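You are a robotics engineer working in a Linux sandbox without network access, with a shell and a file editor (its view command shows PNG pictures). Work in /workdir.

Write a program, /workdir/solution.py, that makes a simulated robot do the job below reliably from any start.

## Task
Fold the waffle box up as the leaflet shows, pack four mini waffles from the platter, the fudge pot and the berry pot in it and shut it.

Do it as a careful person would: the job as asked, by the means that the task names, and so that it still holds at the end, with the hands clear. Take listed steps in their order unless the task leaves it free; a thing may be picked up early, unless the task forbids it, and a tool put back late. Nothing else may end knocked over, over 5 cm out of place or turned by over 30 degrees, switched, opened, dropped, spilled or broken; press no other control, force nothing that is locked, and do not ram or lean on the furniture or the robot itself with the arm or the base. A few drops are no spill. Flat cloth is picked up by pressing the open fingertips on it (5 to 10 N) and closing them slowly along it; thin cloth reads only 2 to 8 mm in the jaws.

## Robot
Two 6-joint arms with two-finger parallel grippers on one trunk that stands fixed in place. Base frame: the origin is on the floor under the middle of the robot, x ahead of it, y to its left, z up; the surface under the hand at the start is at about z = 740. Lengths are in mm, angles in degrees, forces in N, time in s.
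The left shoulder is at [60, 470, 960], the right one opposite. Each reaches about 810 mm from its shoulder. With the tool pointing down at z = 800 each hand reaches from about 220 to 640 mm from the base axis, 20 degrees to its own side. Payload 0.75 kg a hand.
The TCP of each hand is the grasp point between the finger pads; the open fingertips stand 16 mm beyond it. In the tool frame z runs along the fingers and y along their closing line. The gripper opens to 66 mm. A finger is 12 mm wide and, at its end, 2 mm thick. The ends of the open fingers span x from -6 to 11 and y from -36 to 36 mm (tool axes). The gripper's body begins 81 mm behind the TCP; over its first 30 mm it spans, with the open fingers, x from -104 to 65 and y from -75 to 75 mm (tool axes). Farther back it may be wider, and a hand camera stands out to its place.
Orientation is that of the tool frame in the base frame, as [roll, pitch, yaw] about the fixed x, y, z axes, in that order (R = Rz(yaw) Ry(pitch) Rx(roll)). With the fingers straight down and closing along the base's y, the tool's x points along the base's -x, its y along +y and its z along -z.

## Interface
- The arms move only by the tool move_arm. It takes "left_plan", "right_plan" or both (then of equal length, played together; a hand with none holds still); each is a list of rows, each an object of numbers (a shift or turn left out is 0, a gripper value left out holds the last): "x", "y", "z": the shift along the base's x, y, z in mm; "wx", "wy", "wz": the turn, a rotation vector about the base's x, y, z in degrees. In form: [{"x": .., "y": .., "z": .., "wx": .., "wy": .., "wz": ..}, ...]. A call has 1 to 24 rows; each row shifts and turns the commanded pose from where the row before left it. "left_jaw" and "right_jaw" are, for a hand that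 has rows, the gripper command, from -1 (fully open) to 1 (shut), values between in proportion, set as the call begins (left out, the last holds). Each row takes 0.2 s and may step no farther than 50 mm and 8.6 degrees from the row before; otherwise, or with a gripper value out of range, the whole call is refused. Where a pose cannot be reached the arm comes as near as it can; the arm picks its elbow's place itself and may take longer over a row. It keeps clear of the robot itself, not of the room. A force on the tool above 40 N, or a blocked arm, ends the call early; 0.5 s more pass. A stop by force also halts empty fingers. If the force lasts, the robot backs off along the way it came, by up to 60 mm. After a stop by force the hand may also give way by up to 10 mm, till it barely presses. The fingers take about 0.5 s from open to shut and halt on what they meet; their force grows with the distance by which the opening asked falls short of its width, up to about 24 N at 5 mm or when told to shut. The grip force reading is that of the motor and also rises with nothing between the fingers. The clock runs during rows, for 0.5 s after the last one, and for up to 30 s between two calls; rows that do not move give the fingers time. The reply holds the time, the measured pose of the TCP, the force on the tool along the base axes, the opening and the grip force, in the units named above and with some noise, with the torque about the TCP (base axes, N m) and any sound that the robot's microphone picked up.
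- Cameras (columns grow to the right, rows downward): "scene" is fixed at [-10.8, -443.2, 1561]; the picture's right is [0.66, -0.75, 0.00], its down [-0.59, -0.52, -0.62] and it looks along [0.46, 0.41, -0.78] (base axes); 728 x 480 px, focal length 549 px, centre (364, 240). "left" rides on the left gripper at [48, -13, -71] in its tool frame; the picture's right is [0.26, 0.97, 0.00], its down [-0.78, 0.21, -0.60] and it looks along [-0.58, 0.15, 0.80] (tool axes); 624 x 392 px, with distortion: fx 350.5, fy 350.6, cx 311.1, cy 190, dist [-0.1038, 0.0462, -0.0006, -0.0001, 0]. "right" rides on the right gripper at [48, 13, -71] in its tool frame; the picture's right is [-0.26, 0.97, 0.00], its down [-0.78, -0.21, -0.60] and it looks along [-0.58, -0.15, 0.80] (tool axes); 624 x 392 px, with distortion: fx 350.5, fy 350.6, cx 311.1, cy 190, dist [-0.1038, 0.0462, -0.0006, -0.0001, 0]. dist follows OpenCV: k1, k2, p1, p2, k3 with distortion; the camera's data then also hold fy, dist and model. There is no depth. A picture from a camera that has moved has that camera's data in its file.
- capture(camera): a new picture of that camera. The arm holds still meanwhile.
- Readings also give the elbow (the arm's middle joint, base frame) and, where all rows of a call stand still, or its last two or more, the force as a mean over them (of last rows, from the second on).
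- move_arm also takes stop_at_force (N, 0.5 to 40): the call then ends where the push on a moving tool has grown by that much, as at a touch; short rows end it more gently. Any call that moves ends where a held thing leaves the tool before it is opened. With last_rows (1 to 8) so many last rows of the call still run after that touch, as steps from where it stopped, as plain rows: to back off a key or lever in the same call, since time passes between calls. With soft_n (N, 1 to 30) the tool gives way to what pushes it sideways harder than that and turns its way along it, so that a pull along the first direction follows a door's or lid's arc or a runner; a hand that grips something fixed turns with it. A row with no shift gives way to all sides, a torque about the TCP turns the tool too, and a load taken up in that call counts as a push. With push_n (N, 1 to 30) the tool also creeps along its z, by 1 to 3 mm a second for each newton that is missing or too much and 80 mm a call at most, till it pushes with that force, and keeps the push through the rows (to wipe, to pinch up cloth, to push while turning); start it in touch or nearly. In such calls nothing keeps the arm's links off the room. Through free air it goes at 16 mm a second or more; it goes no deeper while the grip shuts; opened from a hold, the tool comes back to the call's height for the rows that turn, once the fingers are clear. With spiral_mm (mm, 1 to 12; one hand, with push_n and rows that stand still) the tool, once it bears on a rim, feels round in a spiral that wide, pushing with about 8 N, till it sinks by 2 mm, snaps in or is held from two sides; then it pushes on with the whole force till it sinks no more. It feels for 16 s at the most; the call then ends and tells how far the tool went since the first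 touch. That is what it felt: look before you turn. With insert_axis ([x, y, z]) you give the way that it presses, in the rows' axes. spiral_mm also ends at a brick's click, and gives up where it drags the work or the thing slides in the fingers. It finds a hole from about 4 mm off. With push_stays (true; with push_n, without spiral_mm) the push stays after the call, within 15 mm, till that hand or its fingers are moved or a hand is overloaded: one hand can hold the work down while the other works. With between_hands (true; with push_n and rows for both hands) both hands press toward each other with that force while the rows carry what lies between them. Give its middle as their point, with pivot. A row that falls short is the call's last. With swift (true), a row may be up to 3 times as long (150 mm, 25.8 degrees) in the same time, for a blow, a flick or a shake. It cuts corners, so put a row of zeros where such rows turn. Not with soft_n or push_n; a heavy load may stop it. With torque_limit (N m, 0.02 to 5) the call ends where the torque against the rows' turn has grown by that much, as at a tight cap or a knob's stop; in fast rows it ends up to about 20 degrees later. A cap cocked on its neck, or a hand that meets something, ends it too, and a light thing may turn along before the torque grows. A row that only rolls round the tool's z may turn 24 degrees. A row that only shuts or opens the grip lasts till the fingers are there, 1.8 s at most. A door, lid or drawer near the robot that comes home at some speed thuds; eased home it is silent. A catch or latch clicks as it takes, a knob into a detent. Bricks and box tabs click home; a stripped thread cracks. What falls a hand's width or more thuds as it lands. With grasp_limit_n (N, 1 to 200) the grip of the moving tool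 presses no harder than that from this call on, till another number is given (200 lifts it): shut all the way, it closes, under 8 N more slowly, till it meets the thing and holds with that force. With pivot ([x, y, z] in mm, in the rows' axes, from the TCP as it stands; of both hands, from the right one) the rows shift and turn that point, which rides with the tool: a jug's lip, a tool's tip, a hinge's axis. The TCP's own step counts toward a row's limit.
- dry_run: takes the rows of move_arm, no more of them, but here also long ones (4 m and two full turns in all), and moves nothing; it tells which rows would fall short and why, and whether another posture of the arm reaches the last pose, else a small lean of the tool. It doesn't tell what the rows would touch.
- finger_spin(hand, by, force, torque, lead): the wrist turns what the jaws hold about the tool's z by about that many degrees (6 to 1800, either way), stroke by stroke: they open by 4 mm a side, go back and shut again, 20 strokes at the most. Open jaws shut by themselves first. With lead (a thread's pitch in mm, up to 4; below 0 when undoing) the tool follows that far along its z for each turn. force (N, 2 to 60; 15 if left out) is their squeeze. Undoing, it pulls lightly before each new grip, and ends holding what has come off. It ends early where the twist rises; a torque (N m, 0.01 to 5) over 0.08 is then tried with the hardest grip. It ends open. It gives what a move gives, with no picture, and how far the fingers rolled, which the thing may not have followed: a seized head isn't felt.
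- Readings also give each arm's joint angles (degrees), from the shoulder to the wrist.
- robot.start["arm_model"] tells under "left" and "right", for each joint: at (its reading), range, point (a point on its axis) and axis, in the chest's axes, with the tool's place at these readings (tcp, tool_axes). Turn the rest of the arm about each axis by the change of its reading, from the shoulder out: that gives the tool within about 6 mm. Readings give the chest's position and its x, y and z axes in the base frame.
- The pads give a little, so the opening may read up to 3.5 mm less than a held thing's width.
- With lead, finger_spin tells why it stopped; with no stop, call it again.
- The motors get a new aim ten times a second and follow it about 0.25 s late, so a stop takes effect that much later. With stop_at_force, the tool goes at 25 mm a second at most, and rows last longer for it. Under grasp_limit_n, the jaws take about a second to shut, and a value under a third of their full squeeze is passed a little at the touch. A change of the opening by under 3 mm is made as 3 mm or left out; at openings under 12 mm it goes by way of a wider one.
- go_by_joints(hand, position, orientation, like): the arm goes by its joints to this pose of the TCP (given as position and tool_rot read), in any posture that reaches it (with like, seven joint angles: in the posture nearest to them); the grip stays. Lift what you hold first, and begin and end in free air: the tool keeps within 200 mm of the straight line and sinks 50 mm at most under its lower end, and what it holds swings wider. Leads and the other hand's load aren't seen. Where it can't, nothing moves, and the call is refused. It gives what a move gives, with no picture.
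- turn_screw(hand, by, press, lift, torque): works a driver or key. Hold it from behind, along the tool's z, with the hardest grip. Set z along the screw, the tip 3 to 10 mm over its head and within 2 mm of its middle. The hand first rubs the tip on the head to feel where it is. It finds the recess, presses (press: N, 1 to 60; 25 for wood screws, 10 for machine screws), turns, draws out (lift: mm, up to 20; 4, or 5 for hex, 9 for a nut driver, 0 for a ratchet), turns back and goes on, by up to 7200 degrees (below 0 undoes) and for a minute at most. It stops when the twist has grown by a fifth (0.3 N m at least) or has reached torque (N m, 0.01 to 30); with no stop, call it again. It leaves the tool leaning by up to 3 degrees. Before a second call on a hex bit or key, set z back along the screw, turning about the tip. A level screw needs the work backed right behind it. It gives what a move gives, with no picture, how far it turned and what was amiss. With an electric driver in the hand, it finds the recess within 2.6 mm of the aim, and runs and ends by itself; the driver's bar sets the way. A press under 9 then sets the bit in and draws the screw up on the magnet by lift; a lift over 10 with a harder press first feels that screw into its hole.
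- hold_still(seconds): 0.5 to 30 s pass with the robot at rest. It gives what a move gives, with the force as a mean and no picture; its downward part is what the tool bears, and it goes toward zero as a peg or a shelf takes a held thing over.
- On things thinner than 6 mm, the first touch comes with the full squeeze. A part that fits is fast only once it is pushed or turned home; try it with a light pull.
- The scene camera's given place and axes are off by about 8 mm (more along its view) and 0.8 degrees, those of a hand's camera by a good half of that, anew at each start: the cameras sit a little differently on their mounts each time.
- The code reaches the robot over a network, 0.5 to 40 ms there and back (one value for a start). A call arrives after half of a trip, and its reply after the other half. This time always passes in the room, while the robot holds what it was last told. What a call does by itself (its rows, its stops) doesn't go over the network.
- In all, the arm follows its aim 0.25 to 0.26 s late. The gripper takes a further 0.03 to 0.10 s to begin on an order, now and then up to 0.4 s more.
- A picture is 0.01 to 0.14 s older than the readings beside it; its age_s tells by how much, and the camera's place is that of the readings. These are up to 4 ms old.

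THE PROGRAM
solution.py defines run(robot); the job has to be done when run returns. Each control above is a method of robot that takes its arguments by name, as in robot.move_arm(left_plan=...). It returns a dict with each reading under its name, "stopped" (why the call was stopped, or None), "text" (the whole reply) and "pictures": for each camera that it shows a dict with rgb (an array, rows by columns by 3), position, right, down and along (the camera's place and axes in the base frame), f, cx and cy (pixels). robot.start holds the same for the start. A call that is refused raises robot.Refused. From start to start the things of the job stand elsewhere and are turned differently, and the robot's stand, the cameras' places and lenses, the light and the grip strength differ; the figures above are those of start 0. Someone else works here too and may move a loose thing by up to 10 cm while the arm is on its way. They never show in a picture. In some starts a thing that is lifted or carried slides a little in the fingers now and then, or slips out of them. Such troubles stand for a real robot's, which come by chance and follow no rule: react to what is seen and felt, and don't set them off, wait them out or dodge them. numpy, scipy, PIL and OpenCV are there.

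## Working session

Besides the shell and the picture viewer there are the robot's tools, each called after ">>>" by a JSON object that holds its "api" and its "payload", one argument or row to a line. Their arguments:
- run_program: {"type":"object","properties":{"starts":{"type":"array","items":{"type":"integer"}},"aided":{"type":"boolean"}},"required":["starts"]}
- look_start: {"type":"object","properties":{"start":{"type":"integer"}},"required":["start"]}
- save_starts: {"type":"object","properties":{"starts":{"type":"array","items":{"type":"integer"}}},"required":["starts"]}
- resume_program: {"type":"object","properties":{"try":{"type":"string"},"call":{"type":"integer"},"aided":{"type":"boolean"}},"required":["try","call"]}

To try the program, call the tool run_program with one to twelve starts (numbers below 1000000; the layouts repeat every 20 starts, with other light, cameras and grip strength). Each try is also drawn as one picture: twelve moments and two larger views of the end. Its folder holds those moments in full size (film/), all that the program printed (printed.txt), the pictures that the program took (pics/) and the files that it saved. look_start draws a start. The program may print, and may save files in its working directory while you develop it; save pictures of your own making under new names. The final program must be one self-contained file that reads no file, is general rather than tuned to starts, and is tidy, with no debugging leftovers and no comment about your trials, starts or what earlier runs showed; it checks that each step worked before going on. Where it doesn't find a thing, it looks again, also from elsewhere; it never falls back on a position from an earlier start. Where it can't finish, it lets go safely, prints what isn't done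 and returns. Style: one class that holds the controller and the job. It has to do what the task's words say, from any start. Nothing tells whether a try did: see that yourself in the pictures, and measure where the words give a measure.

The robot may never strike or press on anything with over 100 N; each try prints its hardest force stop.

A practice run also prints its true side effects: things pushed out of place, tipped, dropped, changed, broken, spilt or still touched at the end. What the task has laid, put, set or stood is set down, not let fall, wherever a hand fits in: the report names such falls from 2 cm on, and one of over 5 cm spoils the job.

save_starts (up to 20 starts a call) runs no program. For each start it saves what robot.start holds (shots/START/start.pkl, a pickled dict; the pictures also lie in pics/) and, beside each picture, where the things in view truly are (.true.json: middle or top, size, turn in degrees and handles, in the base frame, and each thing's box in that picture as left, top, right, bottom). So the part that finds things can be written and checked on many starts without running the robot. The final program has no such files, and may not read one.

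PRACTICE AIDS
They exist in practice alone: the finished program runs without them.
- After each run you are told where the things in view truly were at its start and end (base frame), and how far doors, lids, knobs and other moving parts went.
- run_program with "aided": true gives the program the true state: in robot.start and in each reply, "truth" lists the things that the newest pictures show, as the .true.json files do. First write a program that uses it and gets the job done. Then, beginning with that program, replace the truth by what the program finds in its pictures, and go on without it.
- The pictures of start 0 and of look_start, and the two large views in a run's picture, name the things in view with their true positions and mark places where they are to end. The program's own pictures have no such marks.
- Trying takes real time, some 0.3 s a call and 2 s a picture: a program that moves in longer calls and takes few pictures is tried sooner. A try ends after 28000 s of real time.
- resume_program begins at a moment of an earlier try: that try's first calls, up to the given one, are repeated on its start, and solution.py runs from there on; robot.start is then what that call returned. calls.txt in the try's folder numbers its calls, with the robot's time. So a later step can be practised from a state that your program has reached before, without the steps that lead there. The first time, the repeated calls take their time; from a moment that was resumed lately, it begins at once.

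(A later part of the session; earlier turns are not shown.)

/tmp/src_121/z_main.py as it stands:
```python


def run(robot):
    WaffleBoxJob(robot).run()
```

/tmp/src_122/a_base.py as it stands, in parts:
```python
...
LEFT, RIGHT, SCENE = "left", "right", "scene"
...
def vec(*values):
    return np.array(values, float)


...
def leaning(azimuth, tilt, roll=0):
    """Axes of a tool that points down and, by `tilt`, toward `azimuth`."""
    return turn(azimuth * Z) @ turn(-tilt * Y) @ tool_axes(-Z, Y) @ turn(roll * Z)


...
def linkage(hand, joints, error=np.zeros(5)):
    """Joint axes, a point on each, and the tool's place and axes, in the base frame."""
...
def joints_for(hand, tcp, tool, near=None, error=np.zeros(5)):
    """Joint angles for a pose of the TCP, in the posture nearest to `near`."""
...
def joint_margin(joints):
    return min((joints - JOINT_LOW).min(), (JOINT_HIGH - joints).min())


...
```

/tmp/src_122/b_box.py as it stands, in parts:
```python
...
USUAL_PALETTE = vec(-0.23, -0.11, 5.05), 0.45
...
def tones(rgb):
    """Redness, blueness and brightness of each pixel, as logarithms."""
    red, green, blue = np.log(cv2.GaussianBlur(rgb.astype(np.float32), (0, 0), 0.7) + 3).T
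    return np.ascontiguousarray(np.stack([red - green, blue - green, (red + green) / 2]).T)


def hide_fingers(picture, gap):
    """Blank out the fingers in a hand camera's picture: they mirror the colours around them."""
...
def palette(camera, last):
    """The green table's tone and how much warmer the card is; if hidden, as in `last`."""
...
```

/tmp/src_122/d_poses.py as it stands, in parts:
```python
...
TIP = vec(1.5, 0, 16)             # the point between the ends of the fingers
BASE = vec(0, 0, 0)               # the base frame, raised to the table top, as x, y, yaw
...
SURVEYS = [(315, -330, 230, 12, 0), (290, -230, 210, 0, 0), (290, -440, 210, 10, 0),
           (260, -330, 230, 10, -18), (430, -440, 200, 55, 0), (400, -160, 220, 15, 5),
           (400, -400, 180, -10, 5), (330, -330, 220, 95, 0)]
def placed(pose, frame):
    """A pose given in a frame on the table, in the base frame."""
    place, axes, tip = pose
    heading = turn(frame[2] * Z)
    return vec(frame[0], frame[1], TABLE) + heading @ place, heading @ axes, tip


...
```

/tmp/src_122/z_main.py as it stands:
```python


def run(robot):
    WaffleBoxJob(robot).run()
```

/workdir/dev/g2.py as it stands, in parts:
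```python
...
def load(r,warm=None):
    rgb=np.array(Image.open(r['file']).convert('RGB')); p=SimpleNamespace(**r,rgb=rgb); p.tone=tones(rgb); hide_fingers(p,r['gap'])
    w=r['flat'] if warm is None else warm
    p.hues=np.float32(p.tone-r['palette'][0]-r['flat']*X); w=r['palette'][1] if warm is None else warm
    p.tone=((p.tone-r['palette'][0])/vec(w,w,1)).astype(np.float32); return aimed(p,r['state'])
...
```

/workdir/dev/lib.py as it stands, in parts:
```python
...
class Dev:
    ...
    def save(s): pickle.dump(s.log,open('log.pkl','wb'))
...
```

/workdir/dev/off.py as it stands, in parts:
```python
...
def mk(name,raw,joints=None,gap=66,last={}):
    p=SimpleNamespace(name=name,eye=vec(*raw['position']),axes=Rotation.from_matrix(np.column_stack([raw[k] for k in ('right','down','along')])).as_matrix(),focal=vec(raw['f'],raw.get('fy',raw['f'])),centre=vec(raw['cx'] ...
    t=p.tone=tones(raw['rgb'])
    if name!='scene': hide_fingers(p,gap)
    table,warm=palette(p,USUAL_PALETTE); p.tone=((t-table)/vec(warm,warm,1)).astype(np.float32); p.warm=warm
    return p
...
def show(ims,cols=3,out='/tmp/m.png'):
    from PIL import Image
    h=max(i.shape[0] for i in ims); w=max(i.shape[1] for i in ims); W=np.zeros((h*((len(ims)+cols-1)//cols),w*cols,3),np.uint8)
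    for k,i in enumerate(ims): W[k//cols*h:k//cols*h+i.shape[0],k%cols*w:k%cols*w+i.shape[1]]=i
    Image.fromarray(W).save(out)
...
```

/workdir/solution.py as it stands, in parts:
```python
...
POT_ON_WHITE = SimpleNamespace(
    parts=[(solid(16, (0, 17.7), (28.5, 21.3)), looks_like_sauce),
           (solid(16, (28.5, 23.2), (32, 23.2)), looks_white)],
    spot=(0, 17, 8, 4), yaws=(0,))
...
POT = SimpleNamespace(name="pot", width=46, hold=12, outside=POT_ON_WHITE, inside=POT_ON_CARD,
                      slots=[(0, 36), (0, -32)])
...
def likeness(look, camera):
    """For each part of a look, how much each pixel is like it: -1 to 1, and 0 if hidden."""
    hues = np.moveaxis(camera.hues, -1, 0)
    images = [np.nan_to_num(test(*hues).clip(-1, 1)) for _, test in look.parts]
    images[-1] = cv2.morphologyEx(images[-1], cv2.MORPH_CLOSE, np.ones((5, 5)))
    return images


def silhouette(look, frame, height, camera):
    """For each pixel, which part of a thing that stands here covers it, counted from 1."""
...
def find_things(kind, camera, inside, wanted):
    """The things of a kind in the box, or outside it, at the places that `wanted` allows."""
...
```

```bash
cd /workdir && cat dev/build.py dev/hooks.py dev/off.py; ls runs/122_start1022/pics | tail -80 | grep png | tr '\n' ' '
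```

```text
"""build.py final | dev [LAST] [RUN STAGE]..."""
import sys,glob,pickle
a=sys.argv[1:]
src=''.join(open(f).read() for f in sorted(glob.glob('/workdir/src/[a-h]_*.py')))
if a[0]=='final': src+=open('/workdir/src/z_main.py').read()
else:
    res={int(r.split('start')[1]):(r,int(m) if m.isdigit() else m) for r,m in zip(a[2::2],a[3::2])}
    src+=f'RESUMES={res!r}; LAST={int(a[1]) if len(a)>1 else 99}\n'+open('/workdir/dev/hooks.py').read()
    src+=open('/workdir/dev/extra.py').read()
    if any(isinstance(m,str) for r,m in res.values()): src+=open('/workdir/dev/trial.py').read()
    for r,m in res.values(): print('resume',r,'call',pickle.load(open(f'/workdir/runs/{r}/mark{m}.pkl','rb'))[2])
compile(src,'solution.py','exec'); open('/workdir/solution.py','w').write(src); print(src.count('\n'),'lines')


# ======================================================================= development hooks
import pickle, os, traceback, zlib
np.set_printoptions(precision=1, suppress=True, linewidth=200)
TRUE_NAME = {'near side':'left side','far side':'right side','near front ear':'left front ear','far front ear':'right front ear','near back ear':'left back ear','far back ear':'right back ear','near wing':'left lid wing','far wing':'right lid wing','flap':'lid flap'}
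SHORT = {'near side':'N','far side':'F','near front ear':'Nfe','far front ear':'Ffe','near back ear':'Nbe','far back ear':'Fbe','near wing':'Nw','far wing':'Fw','flap':'flap','front wall':'fw','wall top':'top','inner wall':'in','back wall':'bw','lid':'lid'}
class Spy:
    def __init__(c, robot): c._r=robot; c.n=0; c.Refused=robot.Refused; c.start=robot.start; c.truth={}; c.raw=None; c.t=0; c.things=[]
    def __getattr__(c, k):
        f=getattr(c._r,k)
        def g(**kw):
            c.n+=1
            try: r=f(**kw)
            except c.Refused as e: log('REFUSED',k,str(e)[:150]); raise
            c.t=r.get('t',c.t)
            if k=='capture':
                c.raw=r['pictures'][kw['camera']]; c.things=r.get('truth') or []
                for t in c.things: c.truth[t['name'].replace('waffle box ','')]=t
            if r.get('stopped'): log(f'  #{c.n} STOP',r['stopped'][:80])
            if 'out of reach' in r.get('text',''): log(f'  #{c.n} SHORT',[l[:300] for l in r['text'].splitlines() if 'out of reach' in l])
            if r.get('heard'): log(f'  #{c.n} HEARD',r['heard'])
            return r
        return g
def log(*a,to=('log.txt','trace.txt')):
    for n in to:
        with open(n,'a') as f: print(*a,file=f)
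class Dev(WaffleBoxJob):
    gauge=np.zeros(2)
    def picture(self, name):
        p=super().picture(name); r=self.robot
        rec={k:v for k,v in vars(p).items() if k not in('tone','hues')}; rec.update(n=r.n,palette=self.palettes[name],gap=None if name==SCENE else self.gap(name),truth=r.things)
        self.shots.append(rec)
        with open('shots.pkl','ab') as f: pickle.dump(dict(rec,state=self.state,by=[f.name for f in traceback.extract_stack() if f.name not in('picture','view','<listcomp>')][-1]),f)
        return p
    def versus(self):
        T=self.robot.truth; b=T.get('waffle box'); out=''
        if b: out+='d(%.1f %.1f %.1f|%d)'%(*(self.box-[*b['centre'][:2],b['yaw']]),b['tilt'])
        for n,s in SHORT.items():
            t=T.get(TRUE_NAME.get(n,n),{}).get('now'); e=self.state[FOLD[n]]
            if t is not None and (abs(t-self.told.get(n,0))>2.5 or abs(t-e)>4): out+=f' {s}={t:.0f}/{e:.0f}'; self.told[n]=t
        return out
    def fit_box(self,*a):
        r=super().fit_box(*a); self.fits.append('%d:%d'%r[1:]); return r
    def look(self,*hands,scans=None):
        self.robot.truth={}; self.shots=[]; self.fits=[]; before=(self.state.copy(),dict(self.folds))
        try: return super().look(*hands,scans=scans)
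        finally:
            log(f'  #{self.robot.n} t{self.robot.t:.0f} look {"".join(h[0] for h in hands)} (%.0f %.0f %.0f)'%tuple(self.box),self.versus(),*self.fits,self.held() if self.load else '')
            self.mark(f'n{self.robot.n}')
            with open('looks.pkl','ab') as f: pickle.dump(dict(n=self.robot.n,shots=self.shots,before=before,scans=scans,state=self.state,truth=self.robot.truth),f)
    def peek(self,tag='',cam=SCENE):
        self.robot.truth={}; self.robot.capture(camera=cam); T=self.robot.truth; b=T.get('waffle box')
        log(f'  #{self.robot.n} peek',tag,b and (b['centre'][:2],b['yaw'],b['tilt']),' '.join(f"{s}={T[TRUE_NAME.get(n,n)]['now']:.0f}" for n,s in SHORT.items() if abs(T.get(TRUE_NAME.get(n,n),{}).get('now',0))>2))
    def calibrate(self):
        self.shots=[]
        try: super().calibrate()
        finally:
            log('  cal',self.versus(),self.error(LEFT),self.error(RIGHT),self.state[ERRORS[SCENE]])
            pickle.dump(self.shots,open(f'cal{self.robot.n}.pkl','wb'))
    def rep(self,hand,tag=''):
        a=linkage(hand,self.true_joints(hand),self.error(hand)); B=turn(-self.box[2]*Z); g=self.gap(hand)
        tips=[B@(a.tcp+a.tool@(TIP+k*g/2*Y)-vec(*self.box[:2],TABLE)) for k in (1,-1)]
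        I=lambda v,f='%.1f':','.join(f%x for x in v)
        log(f'    #{self.robot.n}',tag,hand[0],*map(I,tips[:1+(g>9)]),'g',g,'%.0f'%self.reply[hand+'_finger_force'],'F',I(B@self.reply[hand+'_contact_force'],'%.0f'),'lag',I(B@self.lag(hand),'%.0f'),to=['trace.txt'])
    def play(self,paths,*a,**k):
        try: return super().play(paths,*a,**k)
        finally:
            f=[f for f in traceback.extract_stack() if f.name not in('play','follow','move','swing','shift','clamp','settle')][-1]
            if getattr(self,'quiet',None) is not None: self.quiet.append(self.reply['right_contact_force'][2])
            else:
                for h in paths: self.rep(h,f'{f.name}:{f.lineno}')
            if getattr(self,'trace',None): self.peek(cam=SCENE if self.trace is True else self.trace)
    def check_hold(self,hand,thickness=2):
        log(f'  #{self.robot.n} hold {hand[0]} gap',self.gap(hand),'lag',turn(-self.box[2]*Z)@self.lag(hand)); super().check_hold(hand,thickness)
    def logged(self,step):
        def f():
            try: step()
            except RuntimeError as e: log('ERR',*[f'{f.name}:{f.lineno}' for f in traceback.extract_tb(e.__traceback__)[1:]],str(e)[:90]); raise
        return f
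    def goods_truth(self):
        return ' '.join(t['name'][0]+'(%.0f %.0f %.0f|%.0f %d)'%(*self.in_box_frame(vec(*t['centre'][:2])+self.gauge),t['centre'][2]-740,wrap(t['yaw']-self.box[2],90),t['tilt']) for t in self.robot.things if 'mini' in t['name'] or 'pot' in t['name'])
    def say(self,things): return ' '.join(t.kind.name[0]+'(%.0f %.0f|%.0f)'%(*self.in_box_frame(t.frame),wrap(t.frame[2]-self.box[2],90)) for t in things)
    def look_in_box(self,n):
        r=super().look_in_box(n); b=self.robot.truth.get('waffle box')
        if b: self.gauge=self.box[:2]-b['centre'][:2]
        log('    in box',self.say(r)); log('      true',self.goods_truth()); return r
    def seek(self,kind):
        r=super().seek(kind); log(f'    #{self.robot.n} seek',self.say(r)); log('      true',self.goods_truth(),to=['trace.txt']); return r
    def pick_up(self,thing,az):
        super().pick_up(thing,az); log(f'    #{self.robot.n} pick',self.say([thing]),'az %.0f'%az,'h',thing.height,self.gap(RIGHT))
    def sight(self,thing,camera,within):
        look=thing.kind.outside; seen=fit_thing(look,thing.frame,thing.height,camera,likeness(look,camera))
        log(f'    #{self.robot.n} sight',seen and (seen.frame-thing.frame)[:2],to=['trace.txt']); return super().sight(thing,camera,within)
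    def feel_down(self,pose,frame):
        self.quiet=[]
        try: r=None; r=super().feel_down(pose,frame); return r
        finally: q=self.quiet; self.quiet=None; log(f'    #{self.robot.n} felt',r if r is None else '%.1f'%r,'F',*q); self.rep(RIGHT,'felt')
    def held(self):
        a=linkage(RIGHT,self.true_joints(RIGHT),self.error(RIGHT)); tip=a.tcp+a.tool@vec(3.5,0,16)
        T=[t for t in self.robot.things if 'mini' in t['name'] or 'pot' in t['name']]
        if not T: return ''
        t=min(T,key=lambda t:np.linalg.norm(vec(*t['centre'])-tip))
        return ' held(%.0f %.0f %.0f|%d) g%.0f'%(*((vec(*t['centre'])+np.r_[self.gauge,0]-tip)@turn(self.box[2]*Z)),t['tilt'],self.gap(RIGHT))
    def put_down(self,slot):
        if EXTRA.get((self.no,'put')) and not getattr(self,'faked',0): self.faked=1; self.state[0]+=8
        super().put_down(slot); log(f'    #{self.robot.n} put',slot[:2],'held at',self.goods_truth(),to=['trace.txt']); log('    put',slot[:2],to=['log.txt'])
    def mark(self,i):
        pickle.dump(({k:v for k,v in vars(self).items() if k not in('robot','shots','reply','no','trace','load','packed')},{k:v for k,v in self.reply.items() if k!='pictures'},self.robot.n),open(f'mark{i}.pkl','wb'))
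def run(robot):
    job=Dev(Spy(robot)); job.told={}; job.shots=[]; first=0
    job.no=int(re.findall(r'start(\d+)',os.getcwd())[-1]); RESUME=RESUMES.get(job.no); log('clock',__import__('time').strftime('%H:%M:%S'))
    if RESUME:
        first=RESUME[1]; d,job.reply,job.robot.n=pickle.load(open(f'/workdir/runs/{RESUME[0]}/mark{first}.pkl','rb')); vars(job).update(d)
    else: job.begin()
    plan=job.plan(); job.trace=None
    if isinstance(first,str):
        job.folds.update({n:job.state[FOLD[n]] for n in CARD.names})
        try: first=trial(job)
        except Exception as e: log(*[f'{f.name}:{f.lineno}' for f in traceback.extract_tb(e.__traceback__)],repr(e)[:90]); print('FAILED',repr(e)[:90]); first=None
        if first is None: job.mark(f'n{job.robot.n}'); job.peek('end'); return
    for i in range(first,min(len(plan),LAST+1)):
        job.mark(i); log(f'== {i} #{job.robot.n} t{job.robot.t:.0f}',plan[i][0])
        try:
            if (job.no,i) in EXTRA: log('EXTRA'); EXTRA[job.no,i](job)
            if not job.attempt(plan[i][0],job.logged(plan[i][1]),plan[i][2]): print('GAVE UP',i,plan[i][0]); log('GAVE UP'); break
        except Exception as e:
            log(*[f'{f.name}:{f.lineno}' for f in traceback.extract_tb(e.__traceback__)],repr(e)[:90]); print('FAILED',i,plan[i][0],repr(e)[:90]); break
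    else: job.mark(i+1); log(f'== {i+1} #{job.robot.n} end'); print('done')
    job.peek('end')
# offline helpers for the real program
import sys,pickle,json,glob,time
sys.path.insert(0,'/workdir/dev')
import numpy as np
np.set_printoptions(precision=2,suppress=True,linewidth=200)
for f in sorted(glob.glob('/workdir/src/[a-d]_*.py')): exec(compile(open(f).read(),f,'exec'))
def mk(name,raw,joints=None,gap=66,last={}):
    p=SimpleNamespace(name=name,eye=vec(*raw['position']),axes=Rotation.from_matrix(np.column_stack([raw[k] for k in ('right','down','along')])).as_matrix(),focal=vec(raw['f'],raw.get('fy',raw['f'])),centre=vec(raw['cx'],raw['cy']),distortion=vec(*raw.get('dist',(0,)*5)),joints=joints,rgb=raw['rgb'])
    t=p.tone=tones(raw['rgb'])
    if name!='scene': hide_fingers(p,gap)
    table,warm=palette(p,USUAL_PALETTE); p.tone=((t-table)/vec(warm,warm,1)).astype(np.float32); p.warm=warm
    return p
def overlay(p,state,scale=1):
    cam=aimed(p,state); im=p.rgb.copy(); card=posed_card(state)
    if scale!=1: im=cv2.resize(im,None,fx=scale,fy=scale,interpolation=cv2.INTER_CUBIC)
    for u in project(cam,card.rim):
        if abs(u).max()<3000: cv2.circle(im,tuple(int(v) for v in ((u+.5)*scale-.5)*8),6,(255,0,0),-1,cv2.LINE_AA,3)
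    return im
def show(ims,cols=3,out='/tmp/m.png'):
    from PIL import Image
    h=max(i.shape[0] for i in ims); w=max(i.shape[1] for i in ims); W=np.zeros((h*((len(ims)+cols-1)//cols),w*cols,3),np.uint8)
    for k,i in enumerate(ims): W[k//cols*h:k//cols*h+i.shape[0],k%cols*w:k%cols*w+i.shape[1]]=i
    Image.fromarray(W).save(out)
from PIL import Image
def load_shot(run,rec,files=None):
    """rebuild a picture from a hooks record"""
    fs=files or sorted(glob.glob(f'/workdir/runs/{run}/pics/*_{rec["name"]}.json'))
    lines=[l.split() for l in open(f'/workdir/runs/{run}/calls.txt')]
    caps=[int(l[0]) for l in lines if l[-1]=='capture' and l[0].isdigit()]
    allp=[f for f in sorted(glob.glob(f'/workdir/runs/{run}/pics/*.png'),key=lambda f:int(f.split('/')[-1].split('_')[0])) if not f.split('/')[-1].startswith('000_')]
    f=allp[caps.index(rec['n'])-len(caps)]
    assert rec['name'] in f,(f,rec['name'])
    rgb=np.array(Image.open(f).convert('RGB'))
    p=SimpleNamespace(**rec,rgb=rgb,file=f); p.tone=tones(rgb)
    if p.name!='scene': hide_fingers(p,rec['gap'])
    table,warm=rec['palette']; p.tone=((p.tone-table)/vec(warm,warm,1)).astype(np.float32)
    return p
def pickles(f):
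    f=open(f,'rb')
    while True:
        try: yield pickle.load(f)
        except EOFError: return
703_right.png 705_right.png 724_right.png 728_scene.png 754_scene.png 755_right.png 757_right.png 760_right.png 780_right.png 784_scene.png 811_scene.png 812_right.png 814_right.png 817_right.png 837_right.png 853_scene.png 855_scene.png 856_right.png 858_right.png 860_right.png 862_right.png 864_right.png 879_scene.png 880_left.png 882_scene.png 883_right.png 885_right.png 887_right.png 889_right.png 891_right.png 906_scene.png 907_left.png 908_right.png 910_scene.png 911_right.png 913_right.png 915_right.png 917_right.png 919_right.png 922_right.png 
```

```bash
cd /workdir && python3 - <<'E'
from PIL import Image
import numpy as np
d='runs/122_start1022/pics/'
fs=['837_right','858_right','860_right','862_right','864_right','922_right']
W=Image.new('RGB',(624*3,392*2))
for i,f in enumerate(fs): W.paste(Image.open(d+f+'.png').convert('RGB'),(624*(i%3),392*(i//3)))
W.save('/tmp/m.png')
E
cat src/b_box.py | sed -n 95,200p; grep -n "def leave_tray_at" -A32 src/f_fold.py; grep -n "def lid_scans" -A6 src/f_fold.py; python3 -c "
import json
d=json.load(open('/workdir/shots/0/pics/000_scene.true.json')) if False else None
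"; ls shots/0 shots/0/pics
```

```text
        rim=np.einsum("nij,nj->ni", own, CARD.rim) + shift[CARD.rim_panel],
        out=np.einsum("nij,nj->ni", own, CARD.rim_out), up=own[:, :, 2])


def hits_card(card, eye, points):
    """Which of the rays from `eye` through `points` meet the card."""
    room = (card.offsets - card.normals @ eye).T[:, :, None].astype(np.float32)
    speed = (card.normals.transpose(1, 0, 2) @ (points - eye).T + 1e-9).astype(np.float32)
    time = room / speed
    return (np.where(speed < 0, time, 0).max(0) < np.where(speed > 0, time, 1e9).min(0)).any(0)


# ------------------------------------------------------------------------------- pictures

USUAL_PALETTE = vec(-0.23, -0.11, 5.05), 0.45


def project(camera, points):
    """Pixels of base-frame points; those out of view land outside the picture."""
    local = (points - camera.eye) @ camera.axes
    flat = local[..., :2] / np.maximum(local[..., 2:], 1e-3)
    radius = (flat ** 2).sum(-1, keepdims=True).clip(0, 2)
    k1, k2, p1, p2, k3 = camera.distortion
    gain = 1 + radius * (k1 + radius * (k2 + radius * k3)) + 2 * flat @ [[p2], [p1]]
    return (camera.centre + camera.focal * (flat * gain + radius * [p2, p1])).clip(-1e4, 1e4)


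def sample(image, pixels):
    """The image's values at a grid of pixels; NaN outside it."""
    return cv2.remap(image, pixels.astype(np.float32), None, cv2.INTER_LINEAR,
                     borderValue=(np.nan,) * 4)


def table_grid(x_range, y_range, step, height=0):
    xs, ys = np.meshgrid(np.arange(*x_range, step), np.arange(*y_range, step), indexing="ij")
    return np.stack([xs, ys, np.full(xs.shape, TABLE + height)], -1).astype(float)


def tones(rgb):
    """Redness, blueness and brightness of each pixel, as logarithms."""
    red, green, blue = np.log(cv2.GaussianBlur(rgb.astype(np.float32), (0, 0), 0.7) + 3).T
    return np.ascontiguousarray(np.stack([red - green, blue - green, (red + green) / 2]).T)


def hide_fingers(picture, gap):
    """Blank out the fingers in a hand camera's picture: they mirror the colours around them."""
    arm = linkage(picture.name, picture.joints)
    for side in (-1, 1):
        corners = [(x, side * (gap / 2 + y), z) for xs, ys, z in FINGER for x in xs for y in ys]
        pixels = project(picture, arm.tcp + corners @ arm.tool.T).astype(np.int32)
        cv2.fillConvexPoly(picture.tone, cv2.convexHull(pixels), (np.nan,) * 3)


def palette(camera, last):
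    """The green table's tone and how much warmer the card is; if hidden, as in `last`."""
    seen = sample(camera.tone, project(camera, table_grid((300, 700), (-520, 520), 4)))
    lit = seen[seen[..., 2] > 4.2]
    if len(lit) < 300 or (greenest := np.sort(lit[:, 0])[299]) > -0.05:
        return last
    table = np.median(lit[lit[:, 0] < min(greenest + 0.16, -0.04)], 0)
    warmth = (seen - table) @ (X - Y)
    card = warmth[(warmth > 0.27) & (warmth < 0.75)]
    return table, np.median(card) if len(card) > 300 else last[1]


def card_and_table(tone):
    """Warmth (0 on the table, 1 on the card), and which tones are card and which table."""
    red, blue, bright = np.moveaxis(tone, -1, 0)
    warmth = red - blue
    return (warmth, (warmth > 0.62) & (warmth < 2.2) & (bright > -1.1),
            (warmth < 0.28) & (red < 0.24) & (bright > -0.75))


def outline_offsets(card, camera, reach):
    """Seek the card's outline against the table within `reach` of where the model has it."""
    view = camera.eye - card.rim
    face = np.where(((view * card.up).sum(1) > 0) != ((view * card.out).sum(1) > 0), 1, -1)
    up = card.up * face[:, None]
    points = card.rim + HALF_CARD * up
    across = unit(np.cross(view, np.cross(card.up, card.out)))
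    across *= np.sign((across * (card.out + up)).sum(1))[:, None]
    pixel = np.linalg.norm(view, axis=1) / camera.focal[0]
    pixels = project(camera, points)
    index = np.flatnonzero((np.abs(pixels - camera.centre) < camera.centre + 10).all(1))
    for distance in (0.5, 4):
        beside = points[index] + distance * pixel[index, None] * across[index]
        index = index[~hits_card(card, camera.eye, beside)]
    if len(index) < 2:
        return None
    points, across, pixel, pixels = points[index], across[index], pixel[index], pixels[index]
    direction = project(camera, points + across * pixel[:, None]) - pixels
    limit = np.clip(reach / pixel, 2, 60)
    margin, half = 3, int(limit.max()) + 4
    offsets = np.arange(-half, half + 1.0)
    lines = sample(camera.tone, pixels[:, None] + offsets[:, None] * direction[:, None])
    warmth, is_card, is_table = card_and_table(lines)
    at = np.arange(margin - 1, len(offsets) - margin)
    inside, outside = at - margin + 1, at + margin
    level = (warmth[:, inside] + warmth[:, outside]) / 2
    above, below = warmth[:, at] - level, warmth[:, at + 1] - level
    crossing = is_card[:, inside] & is_table[:, outside] & (above >= 0) & (below < 0)
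    place = np.where(crossing, offsets[at] + above / np.where(crossing, above - below, 1), 1e3)
    offset = place[np.arange(len(index)), np.abs(place).argmin(1)]
    found = np.abs(offset) <= limit
    ray = points - camera.eye
    over_table = camera.eye[0] + ray[:, 0] * (TABLE - camera.eye[2]) / ray[:, 2] > TABLE_EDGE
110:    def leave_tray_at(self, goal):
111-        if self.tray_frame is not None or not self.is_at(goal, 25, 10):
112-            self.bring_tray(goal)
113-            self.move(RIGHT, push=0 * Z, rows=2)
114-            self.move(RIGHT, gap=32, rows=3)
115-            self.move(RIGHT, tray_pose(100), frame=self.tray_frame)
116-            self.tray_frame = None
117-
118-    # --------------------------------------------------------------------------- folding
119-
120-    def crease(self, hand, panel, hinge, out, length, angle, squeezes):
121-        """Pinch a flat panel, which is too thin to be taken hold of, till it stands at `angle`."""
122-        for squeeze in squeezes:
123-            if self.folds[panel] < angle:
124-                self.pinch_up(hand, panel, hinge, out, length, squeeze)
125-        if self.folds[panel] < angle - 4:
126-            raise RuntimeError(f"the {panel} does not lift off the table")
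127-
128-    def pinch_up(self, hand, panel, hinge, out, length, squeeze):
129-        """Press one fingertip down inside a hinge and lift the panel's edge with the other.
130-
131-        The edge hangs on the outer pad by friction; beyond 10 N, the squeeze on it comes from
132-        pulling the hand inward."""
133-        grip, pull = min(10, squeeze), 2 * max(0, squeeze - 10)
134-        level, tilt = -2.6, 37
135-        inside = 8.5 if self.folds[panel] < 14 or length > WALL else 6
136-        landing = min(inside, 60 - length)
137-
138-        def pose(height, angle, gap, inside=inside):
139-            return pinch_pose(hinge, out, inside, height, angle, gap)
140-
141-        self.move(hand, pose(9, level, OPEN, landing), gap=OPEN)
142-        self.settle(hand)
107:    def lid_scans(self):
108-        return {"back wall": (0, 92)} if self.folds["back wall"] > 0 else {}
109-
110-    def leave_tray_at(self, goal):
111-        if self.tray_frame is not None or not self.is_at(goal, 25, 10):
112-            self.bring_tray(goal)
113-            self.move(RIGHT, push=0 * Z, rows=2)
shots/0:
pics
start.pkl

shots/0/pics:
000_left.json
000_left.png
000_left.true.json
000_right.json
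000_right.png
000_right.true.json
000_scene.json
000_scene.png
000_scene.true.json
```

View /tmp/m.png

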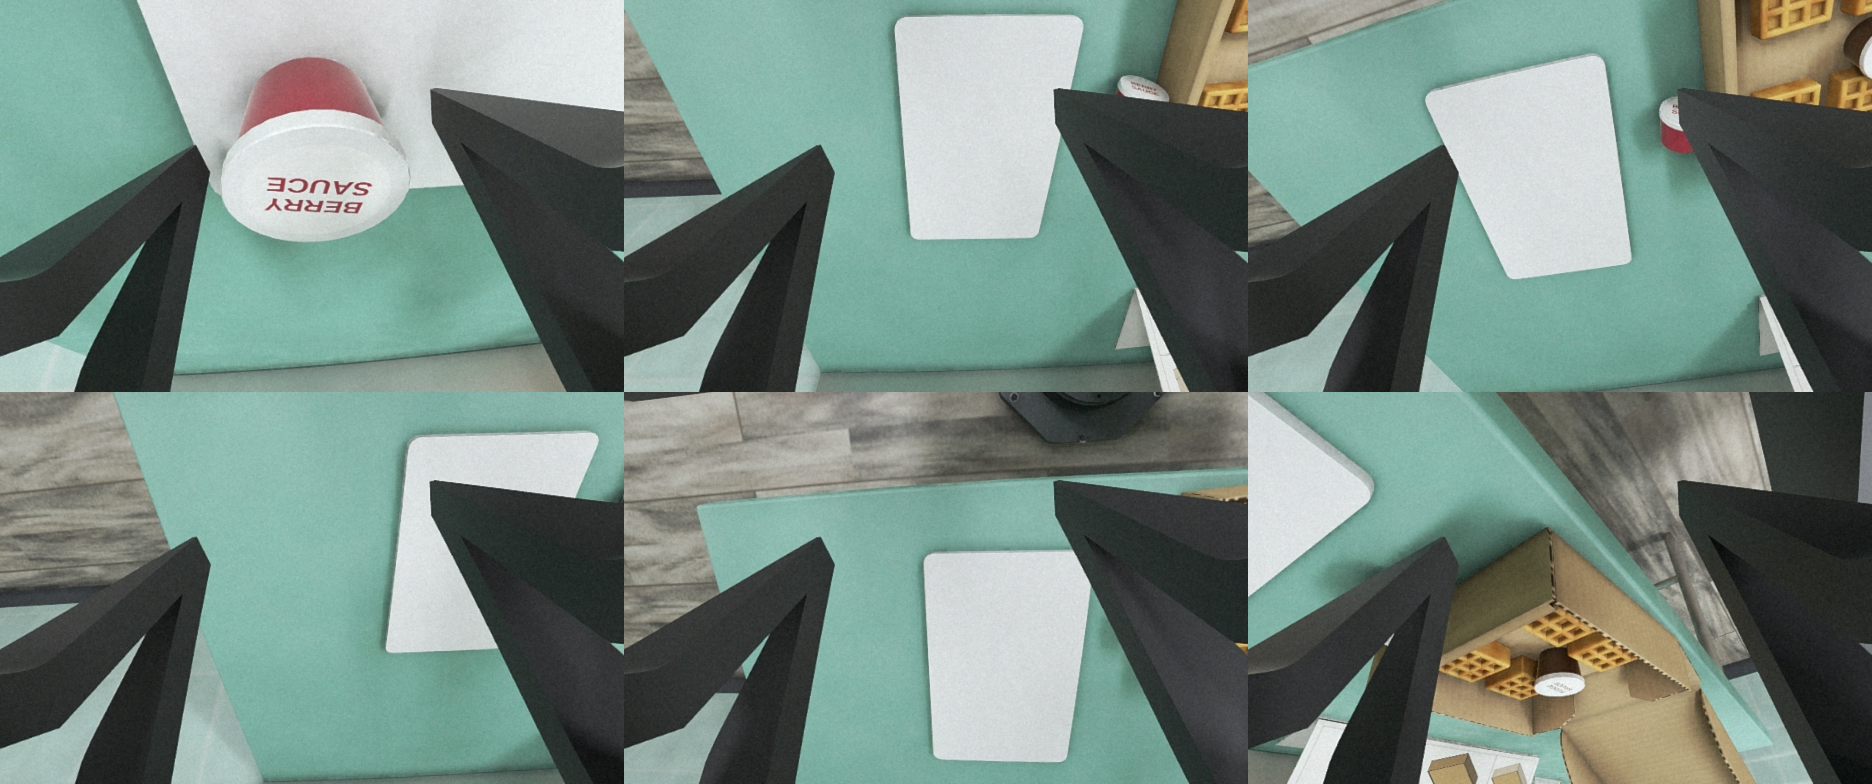

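```bash
cd /workdir && cat > dev/s1.py <<'E'
exec(open('/workdir/dev/off.py').read())
def J(x,y,z,az,t):
    place,axes,tip=placed((vec(x,y,z),leaning(az,t),TIP),BASE)
    return joints_for(RIGHT,place-axes@tip,axes)
for s in SURVEYS:
    j=J(*s); a=linkage(RIGHT,j); print(s,j,'margin %.0f'%joint_margin(j),'elbow',a.points[2],'wrist',a.points[3], 'span %.0f'%np.linalg.norm(a.points[3]-a.points[0]))
E
python3 dev/s1.py; grep -rh SHORT runs/*/log.txt | sort | uniq -c | sort -rn | head -8 | cut -c1-400; python3 - <<'E'
import json
d=json.load(open('/workdir/shots/0/pics/000_scene.true.json'))
d=d if isinstance(d,list) else d.get('things',d)
for t in d:
    if 'pot' in t['name'] or 'platter' in t['name'] or 'mini' in t['name']: print(t)
E
```

```text
(315, -330, 230, 12, 0) [ 28.68 -10.7  116.21   0.    74.49  16.68] margin 52 elbow [  62.86 -468.43 1265.92] wrist [ 316.47 -329.69 1185.7 ] span 369
(290, -230, 210, 0, 0) [ 46.03  -2.03 110.75   0.    71.29  46.03] margin 55 elbow [  94.23 -434.51 1261.94] wrist [ 291.5 -230.  1165.7] span 392
(290, -440, 210, 10, 0) [  7.45 -20.86 129.53   0.    71.34  -2.55] margin 48 elbow [   9.65 -476.58 1261.7 ] wrist [ 291.48 -439.74 1165.7 ] span 311
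(260, -330, 230, 10, -18) [ 29.62  -7.34 114.91   5.96  89.46  18.67] margin 37 elbow [  78.41 -459.54 1265.21] wrist [ 327.05 -318.18 1174.68] span 375
(430, -440, 200, 55, 0) [  4.81   5.48 103.43   0.    71.09 -50.19] margin 55 elbow [ 148.05 -462.59 1252.9 ] wrist [ 430.86 -438.77 1155.7 ] span 420
(400, -160, 220, 15, 5) [43.38 17.91 82.07 -2.45 75.63 28.9 ] margin 50 elbow [ 168.55 -367.42 1227.01] wrist [ 383.28 -164.48 1175.01] span 494
(400, -400, 180, -10, 5) [ 12.74  -0.28 114.97  -2.21  60.72  23.74] margin 63 elbow [ 117.08 -457.1  1260.29] wrist [ 382.96 -396.99 1135.01] span 375
(330, -330, 220, 95, 0) [ 27.67  -7.86 115.25   0.    72.61 -67.33] margin 53 elbow [  76.32 -461.44 1265.39] wrist [ 329.87 -328.51 1175.7 ] span 373
      1   #92 SHORT ["left hand out of reach, approached as far as the arm can: row 3 (row 3: the arm would meet the robot's body; short by 5.0 mm and 0.0 degrees)"]
      1   #84 SHORT ["left hand out of reach, approached as far as the arm can: row 3 (row 3: the arm would meet the robot's body; short by 5.0 mm and 1.0 degrees)"]
      1   #7 SHORT ['left hand out of reach, approached as far as the arm can: row 1 (row 1: the arm would meet the other arm; short by 2.0 mm and 3.0 degrees)']
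      1   #52 SHORT ["left hand out of reach, approached as far as the arm can: row 2 (row 2: the arm would meet the robot's body; short by 4.0 mm and 1.0 degrees)"]
      1   #100 SHORT ["left hand out of reach, approached as far as the arm can: row 2 (row 2: the arm would meet the robot's body; short by 4.0 mm and 0.0 degrees)"]
{'name': 'mini waffle', 'centre': [482.0, -252.0, 758.0], 'size': [52.0, 52.0, 20.0], 'yaw': -79.0, 'tilt': 0, 'foot_top_z': [748.0, 768.0], 'box': [452, 287, 493, 327]}
{'name': 'mini waffle', 'centre': [417.0, -353.0, 758.0], 'size': [52.0, 52.0, 20.0], 'yaw': -80.0, 'tilt': 0, 'foot_top_z': [748.0, 768.0], 'box': [481, 347, 526, 393]}
{'name': 'mini waffle', 'centre': [501.0, -334.0, 758.0], 'size': [52.0, 52.0, 20.0], 'yaw': -74.0, 'tilt': 0, 'foot_top_z': [748.0, 768.0], 'box': [500, 307, 539, 348]}
{'name': 'mini waffle', 'centre': [398.0, -272.0, 758.0], 'size': [52.0, 52.0, 20.0], 'yaw': -75.0, 'tilt': 0, 'foot_top_z': [748.0, 768.0], 'box': [432, 326, 474, 369]}
{'name': 'fudge pot', 'centre': [566.0, -233.0, 764.0], 'size': [46.0, 46.0, 32.0], 'yaw': -68.0, 'tilt': 0, 'foot_top_z': [748.0, 780.0], 'box': [479, 252, 506, 281]}
{'name': 'berry pot', 'centre': [585.0, -315.0, 764.0], 'size': [46.0, 46.0, 32.0], 'yaw': -88.0, 'tilt': 0, 'foot_top_z': [748.0, 780.0], 'box': [524, 270, 537, 298]}
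{'name': 'platter', 'centre': [490.0, -293.0, 744.0], 'size': [160.0, 260.0, 8.0], 'yaw': -77.0, 'tilt': 0, 'foot_top_z': [740.0, 748.0], 'box': [421, 250, 561, 408]}
```

```bash
cd /workdir && cat > dev/s2.py <<'E'
exec(open('/workdir/dev/off.py').read())
d='/workdir/runs/122_start1022/pics/'
def cam(f):
    raw=json.load(open(d+f+'.json')); raw['rgb']=np.array(Image.open(d+f+'.png').convert('RGB'))
    tool=None
    A=np.column_stack([raw[k] for k in ('right','down','along')]); M=np.column_stack([(-0.26,0.97,0),(-0.78,-0.21,-0.6),(-0.58,-0.15,0.8)])
    tool=Rotation.from_matrix(A@M.T).as_matrix(); tcp=vec(*raw['position'])-tool@vec(48,13,-71)
    p=mk('right',raw,joints_for(RIGHT,tcp,tool)); t=tones(raw['rgb']); q=SimpleNamespace(**vars(p)); q.tone=t; hide_fingers(q,66)
    table,w=palette(q,USUAL_PALETTE); p.hues=np.float32(q.tone-table-0.45*X); print(f,'tip',tcp+tool@TIP,table,w); return p
ims=[]
for f in ['858_right','860_right','862_right','864_right','919_right','922_right']:
    p=cam(f); T=find_things(POT,p,False,lambda g:np.ones(g.shape[:2],bool)); print([t.frame for t in T])
    L=likeness(POT_ON_WHITE,p); im=p.rgb.copy()//2; im[...,0]+=np.uint8(127*(L[0]>0)); im[...,2]+=np.uint8(127*(L[1]>0))
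    for t in T: im[silhouette(POT_ON_WHITE,t.frame,8,p)>0,1]=255
    ims.append(im)
show(ims)
E
python3 dev/s2.py
```

```text
858_right tip [ 322.16 -329.28  972.26] [-0.33 -0.08  5.02] 0.45
[]
860_right tip [ 295.71 -226.31  949.07] [-0.33 -0.07  5.01] 0.646205261349678
[array([ 264.5, -453. ,    0. ])]
862_right tip [ 298.08 -442.59  952.51] [-0.32 -0.07  5.05] 0.45
[]
864_right tip [ 266.84 -330.03  967.35] [-0.32 -0.07  5.01] 0.45
[array([ 215.5, -102.5,    0. ]), array([ 245.5, -152. ,    0. ]), array([ 223. , -533.5,    0. ])]
919_right tip [ 266.41 -329.95  966.86] [-0.32 -0.07  5.09] 0.45
[array([ 221. , -105.5,    0. ]), array([ 249., -156.,    0.]), array([ 199.5, -488. ,    0. ])]
922_right tip [ 241.73 -183.15  821.58] [-0.29 -0.08  5.06] 0.5958765596151352
[array([ 216., -145.,    0.])]
```

View /tmp/m.png

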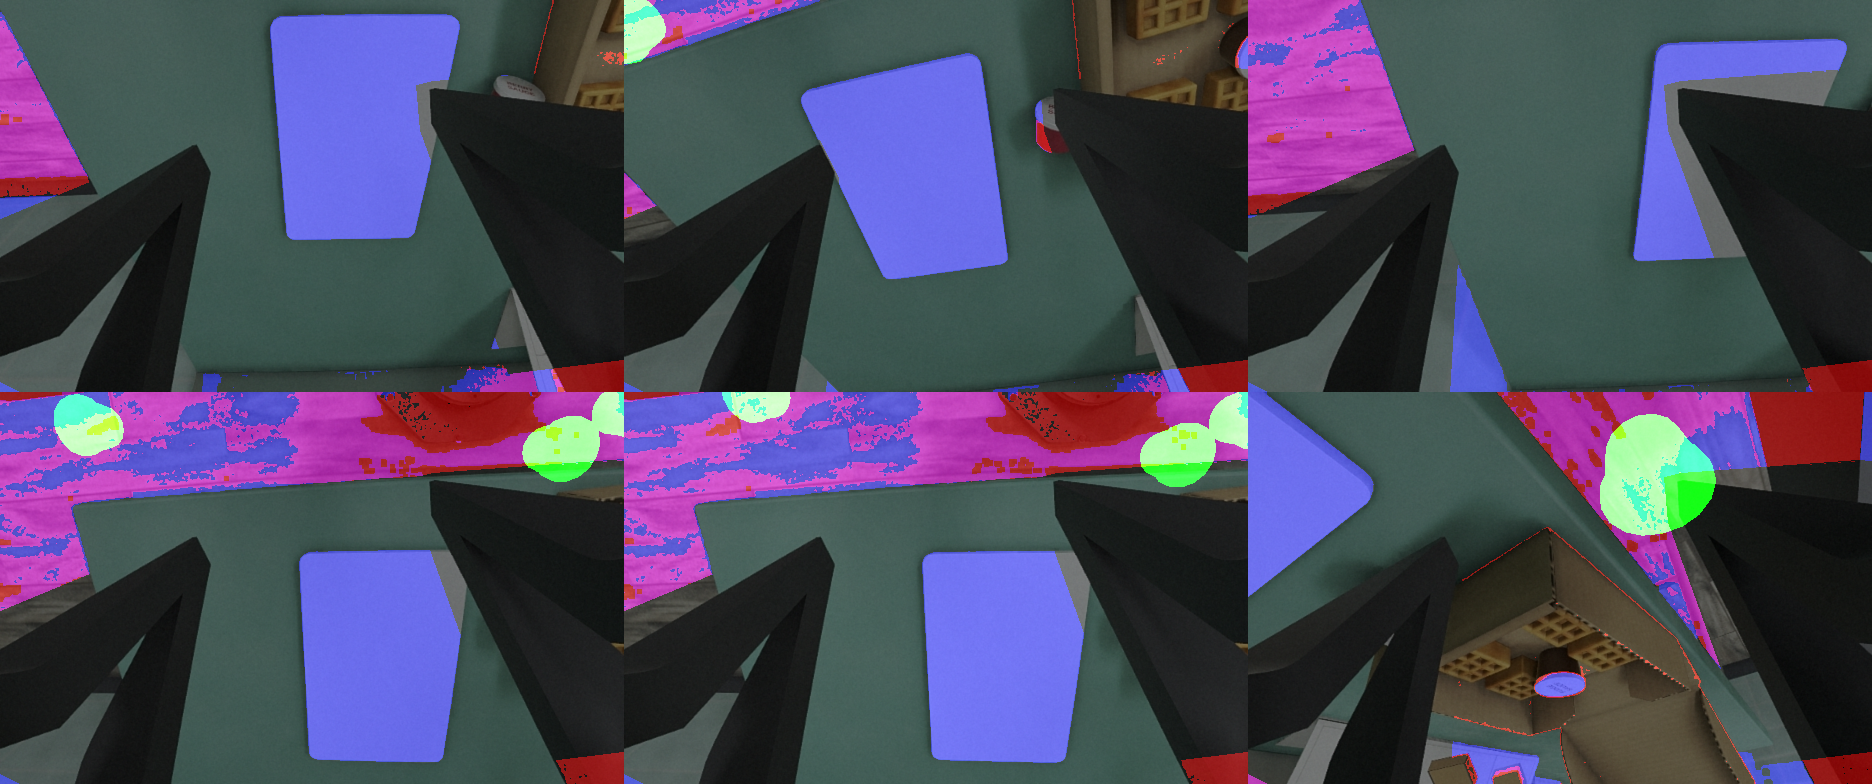

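```bash
cd /workdir && cat > dev/s3.py <<'E'
exec(open('/workdir/dev/off.py').read())
def J(x,y,z,az,t):
    place,axes,tip=placed((vec(x,y,z),leaning(az,t),TIP),BASE)
    return joints_for(RIGHT,place-axes@tip,axes)
for x in (340,400,460,520):
  for y in (-330,-240):
    out=[]
    for az in (-30,0,20,45):
        m=[]
        for t,z in((-30,20),(-30,150),(45,20),(45,100)):
            try: m.append('%3.0f'%joint_margin(J(x,y,z,az,t)))
            except RuntimeError: m.append('  x')
        out.append(' '.join(m))
    print(x,y,' | '.join(out))
print(J(460,-330,20,20,45),J(460,-330,20,20,-30),J(400,-330,20,20,45))
for az in (-170,-150,-90,100,150,180,190): print(az,J(460,-330,20,az,15))
E
python3 dev/s3.py; cat dev/trial.py dev/extra.py; cat dev/sum.sh; ls runs | tail -40 | tr '\n' ' '; df -h /workdir | tail -1; nproc
```

```text
340 -330  39  45  16  38 |  36  37  -1  24 |  35  35  -5  11 |  35  36  -4  21
340 -240  36  46  29  42 |  31  35  16  39 |  29  31   3  31 |  28  29  -3  10
400 -330  32  39  24  45 |  28  31   6  33 |  27  29  -4   2 |  28  31   6  33
400 -240  28  40  35  48 |  23  28  22  46 |  21  23   6  34 |  21  23   4  28
460 -330  23  31  34  51 |  19  22  13  43 |  18  20  -4  -2 |  20  23  18  45
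460 -240  19  31  32  43 |  12  17  31  52 |  10  11   9  38 |  10  12  15  48
520 -330  12  20  33  45 |   4   5  22  52 |   3   2   0  17 |   7  10  34  50
520 -240   6  14  27  37 |   x   x  34  46 |   x   x  11  49 |   x   x  33  47
[  18.9    26.58  137.07  178.37   28.65 -179.35] [19.44 52.11 68.07 -0.28 89.81 -0.49] [  24.05   23.65  148.47 -175.26   37.14  179.08]
-170 [  18.24   40.1    87.27    2.3    67.5  -172.92]
-150 [ 20.5   40.07  87.34  -2.65  67.42 171.84]
-90 [ 25.92  35.31  96.85 -16.38  55.63 126.13]
100 [  11.92   31.77  103.93   21.16   45.78 -103.12]
150 [  14.16   37.64   92.19   11.83   61.57 -142.53]
180 [  17.12   39.78   87.91    4.76   66.74 -165.31]
190 [  18.24   40.1    87.27    2.3    67.5  -172.92]
def trial(job):
    job.let_go()
    job.peek('free')
    job.look(scans={"back wall": (0, 92), "lid": (-15, 96)})
    job.trace=True
    job.shut()
EXTRA={}
#!/bin/bash
# summary of a multi-start run: sum.sh RUN
for d in runs/$1_start*; do
  echo "--- $d $(grep -E '^== ' $d/log.txt | tail -1 | cut -c1-40) | $(tail -1 $d/log.txt | sed -E 's/.*peek end//' | cut -c1-110)"
  grep -E 'ERR|STOP|SHORT|REFUSED|GAVE|Error' $d/log.txt | grep -v 'held thing left' | cut -c1-170 | head -${2:-6}
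done
119_start113 119_start114 119_start119 119_start120 119_start121 119_start124 119_start125 119_start126 119_start127 119_start128 119_start129 120_start114 120_start119 120_start120 120_start121 120_start127 121_start1000 121_start1001 121_start1002 121_start1003 121_start1004 121_start1005 121_start1006 121_start1007 121_start1008 121_start1009 121_start1010 121_start1011 122_start1012 122_start1013 122_start1014 122_start1015 122_start1016 122_start1017 122_start1018 122_start1019 122_start1020 122_start1021 122_start1022 122_start1023 /dev/vda        252G   11G   71G  14% /
2
```

```bash
cd /workdir && cat > dev/s3.py <<'E'
exec(open('/workdir/dev/off.py').read())
def path(x,y,z,az):
    near=None; P=[]
    for t in range(-30,46,5):
        place,axes,tip=placed((vec(x,y,z),leaning(az,t),TIP),BASE)
        near=joints_for(RIGHT,place-axes@tip,axes,near); P.append(near)
    P=np.array(P); return '%3.0f %3.0f %2.0f'%(min(map(joint_margin,P)),P[:,4].min(),np.abs(np.diff(P,axis=0)).max())
for x in (340,400,460,530):
  for y in (-360,-310):
    out=[]
    for az in (-90,-70,-50,-30,70,90,110):
        try: out.append(path(x,y,20,az)+' /'+path(x,y,100,az))
        except RuntimeError: out.append('   x   ')
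    print(x,y,' | '.join(out))
E
python3 dev/s3.py
```

```text
340 -360  19  29 13 / 26  45  9 |  21  32 12 / 31  48  8 |  19  30 13 / 35  46  9 |  11  23 18 / 33  38 11 |   9  22 19 / 32  37 12 |  18  29 13 / 35  45  9 |  21  32 12 / 32  48  8
340 -310  20  28 14 / 25  43 10 |  24  33 11 / 31  49  8 |  24  33 11 / 36  49  8 |  19  28 14 / 39  42 10 |   9  20 21 / 32  32 14 |  19  28 14 / 39  43 10 |  24  33 11 / 36  49  8
400 -360  26  35 10 / 32  49  8 |  29  38  9 / 38  52  7 |  27  34 11 / 42  48  8 |  20  26 16 / 42  37 11 |  22  28 14 / 43  40 11 |  28  35 10 / 41  49  8 |  29  38  9 / 37  52  7
400 -310  25  35 11 / 31  47  8 |  30  40  9 / 38  53  7 |  31  38  9 / 43  51  7 |  27  31 13 / 41  42 10 |  22  26 17 / 39  36 12 |  30  35 11 / 43  47  8 |  32  40  9 / 41  53  7
460 -360  23  42  8 / 33  54  6 |  29  45  8 / 40  57  6 |  28  39 10 / 37  50  7 |  24  28 15 / 33  38 11 |  26  34 12 / 35  44  9 |  30  42  8 / 40  54  6 |  26  45  8 / 37  57  6
460 -310  19  42  9 / 28  53  7 |  25  47  7 / 35  59  6 |  27  43  8 / 36  54  6 |  23  33 12 / 31  43  9 |  22  31 13 / 30  40 10 |  26  42  9 / 35  53  7 |  26  47  7 / 37  59  6
530 -360  13  52  7 / 22  62  6 |  21  54  6 / 31  64  6 |  16  45  8 / 24  54  7 |  10  32 13 / 17  39 11 |  14  41  9 / 22  50  8 |  21  52  7 / 29  62  6 |  16  54  6 / 25  64  6
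530 -310   7  51  7 / 16  61  6 |  17  56  6 / 26  67  5 |  15  50  7 / 23  59  6 |   8  37 11 / 15  44  9 |   9  38 10 / 16  46  9 |  16  51  7 / 24  61  6 |  16  56  6 / 25  67  5
```

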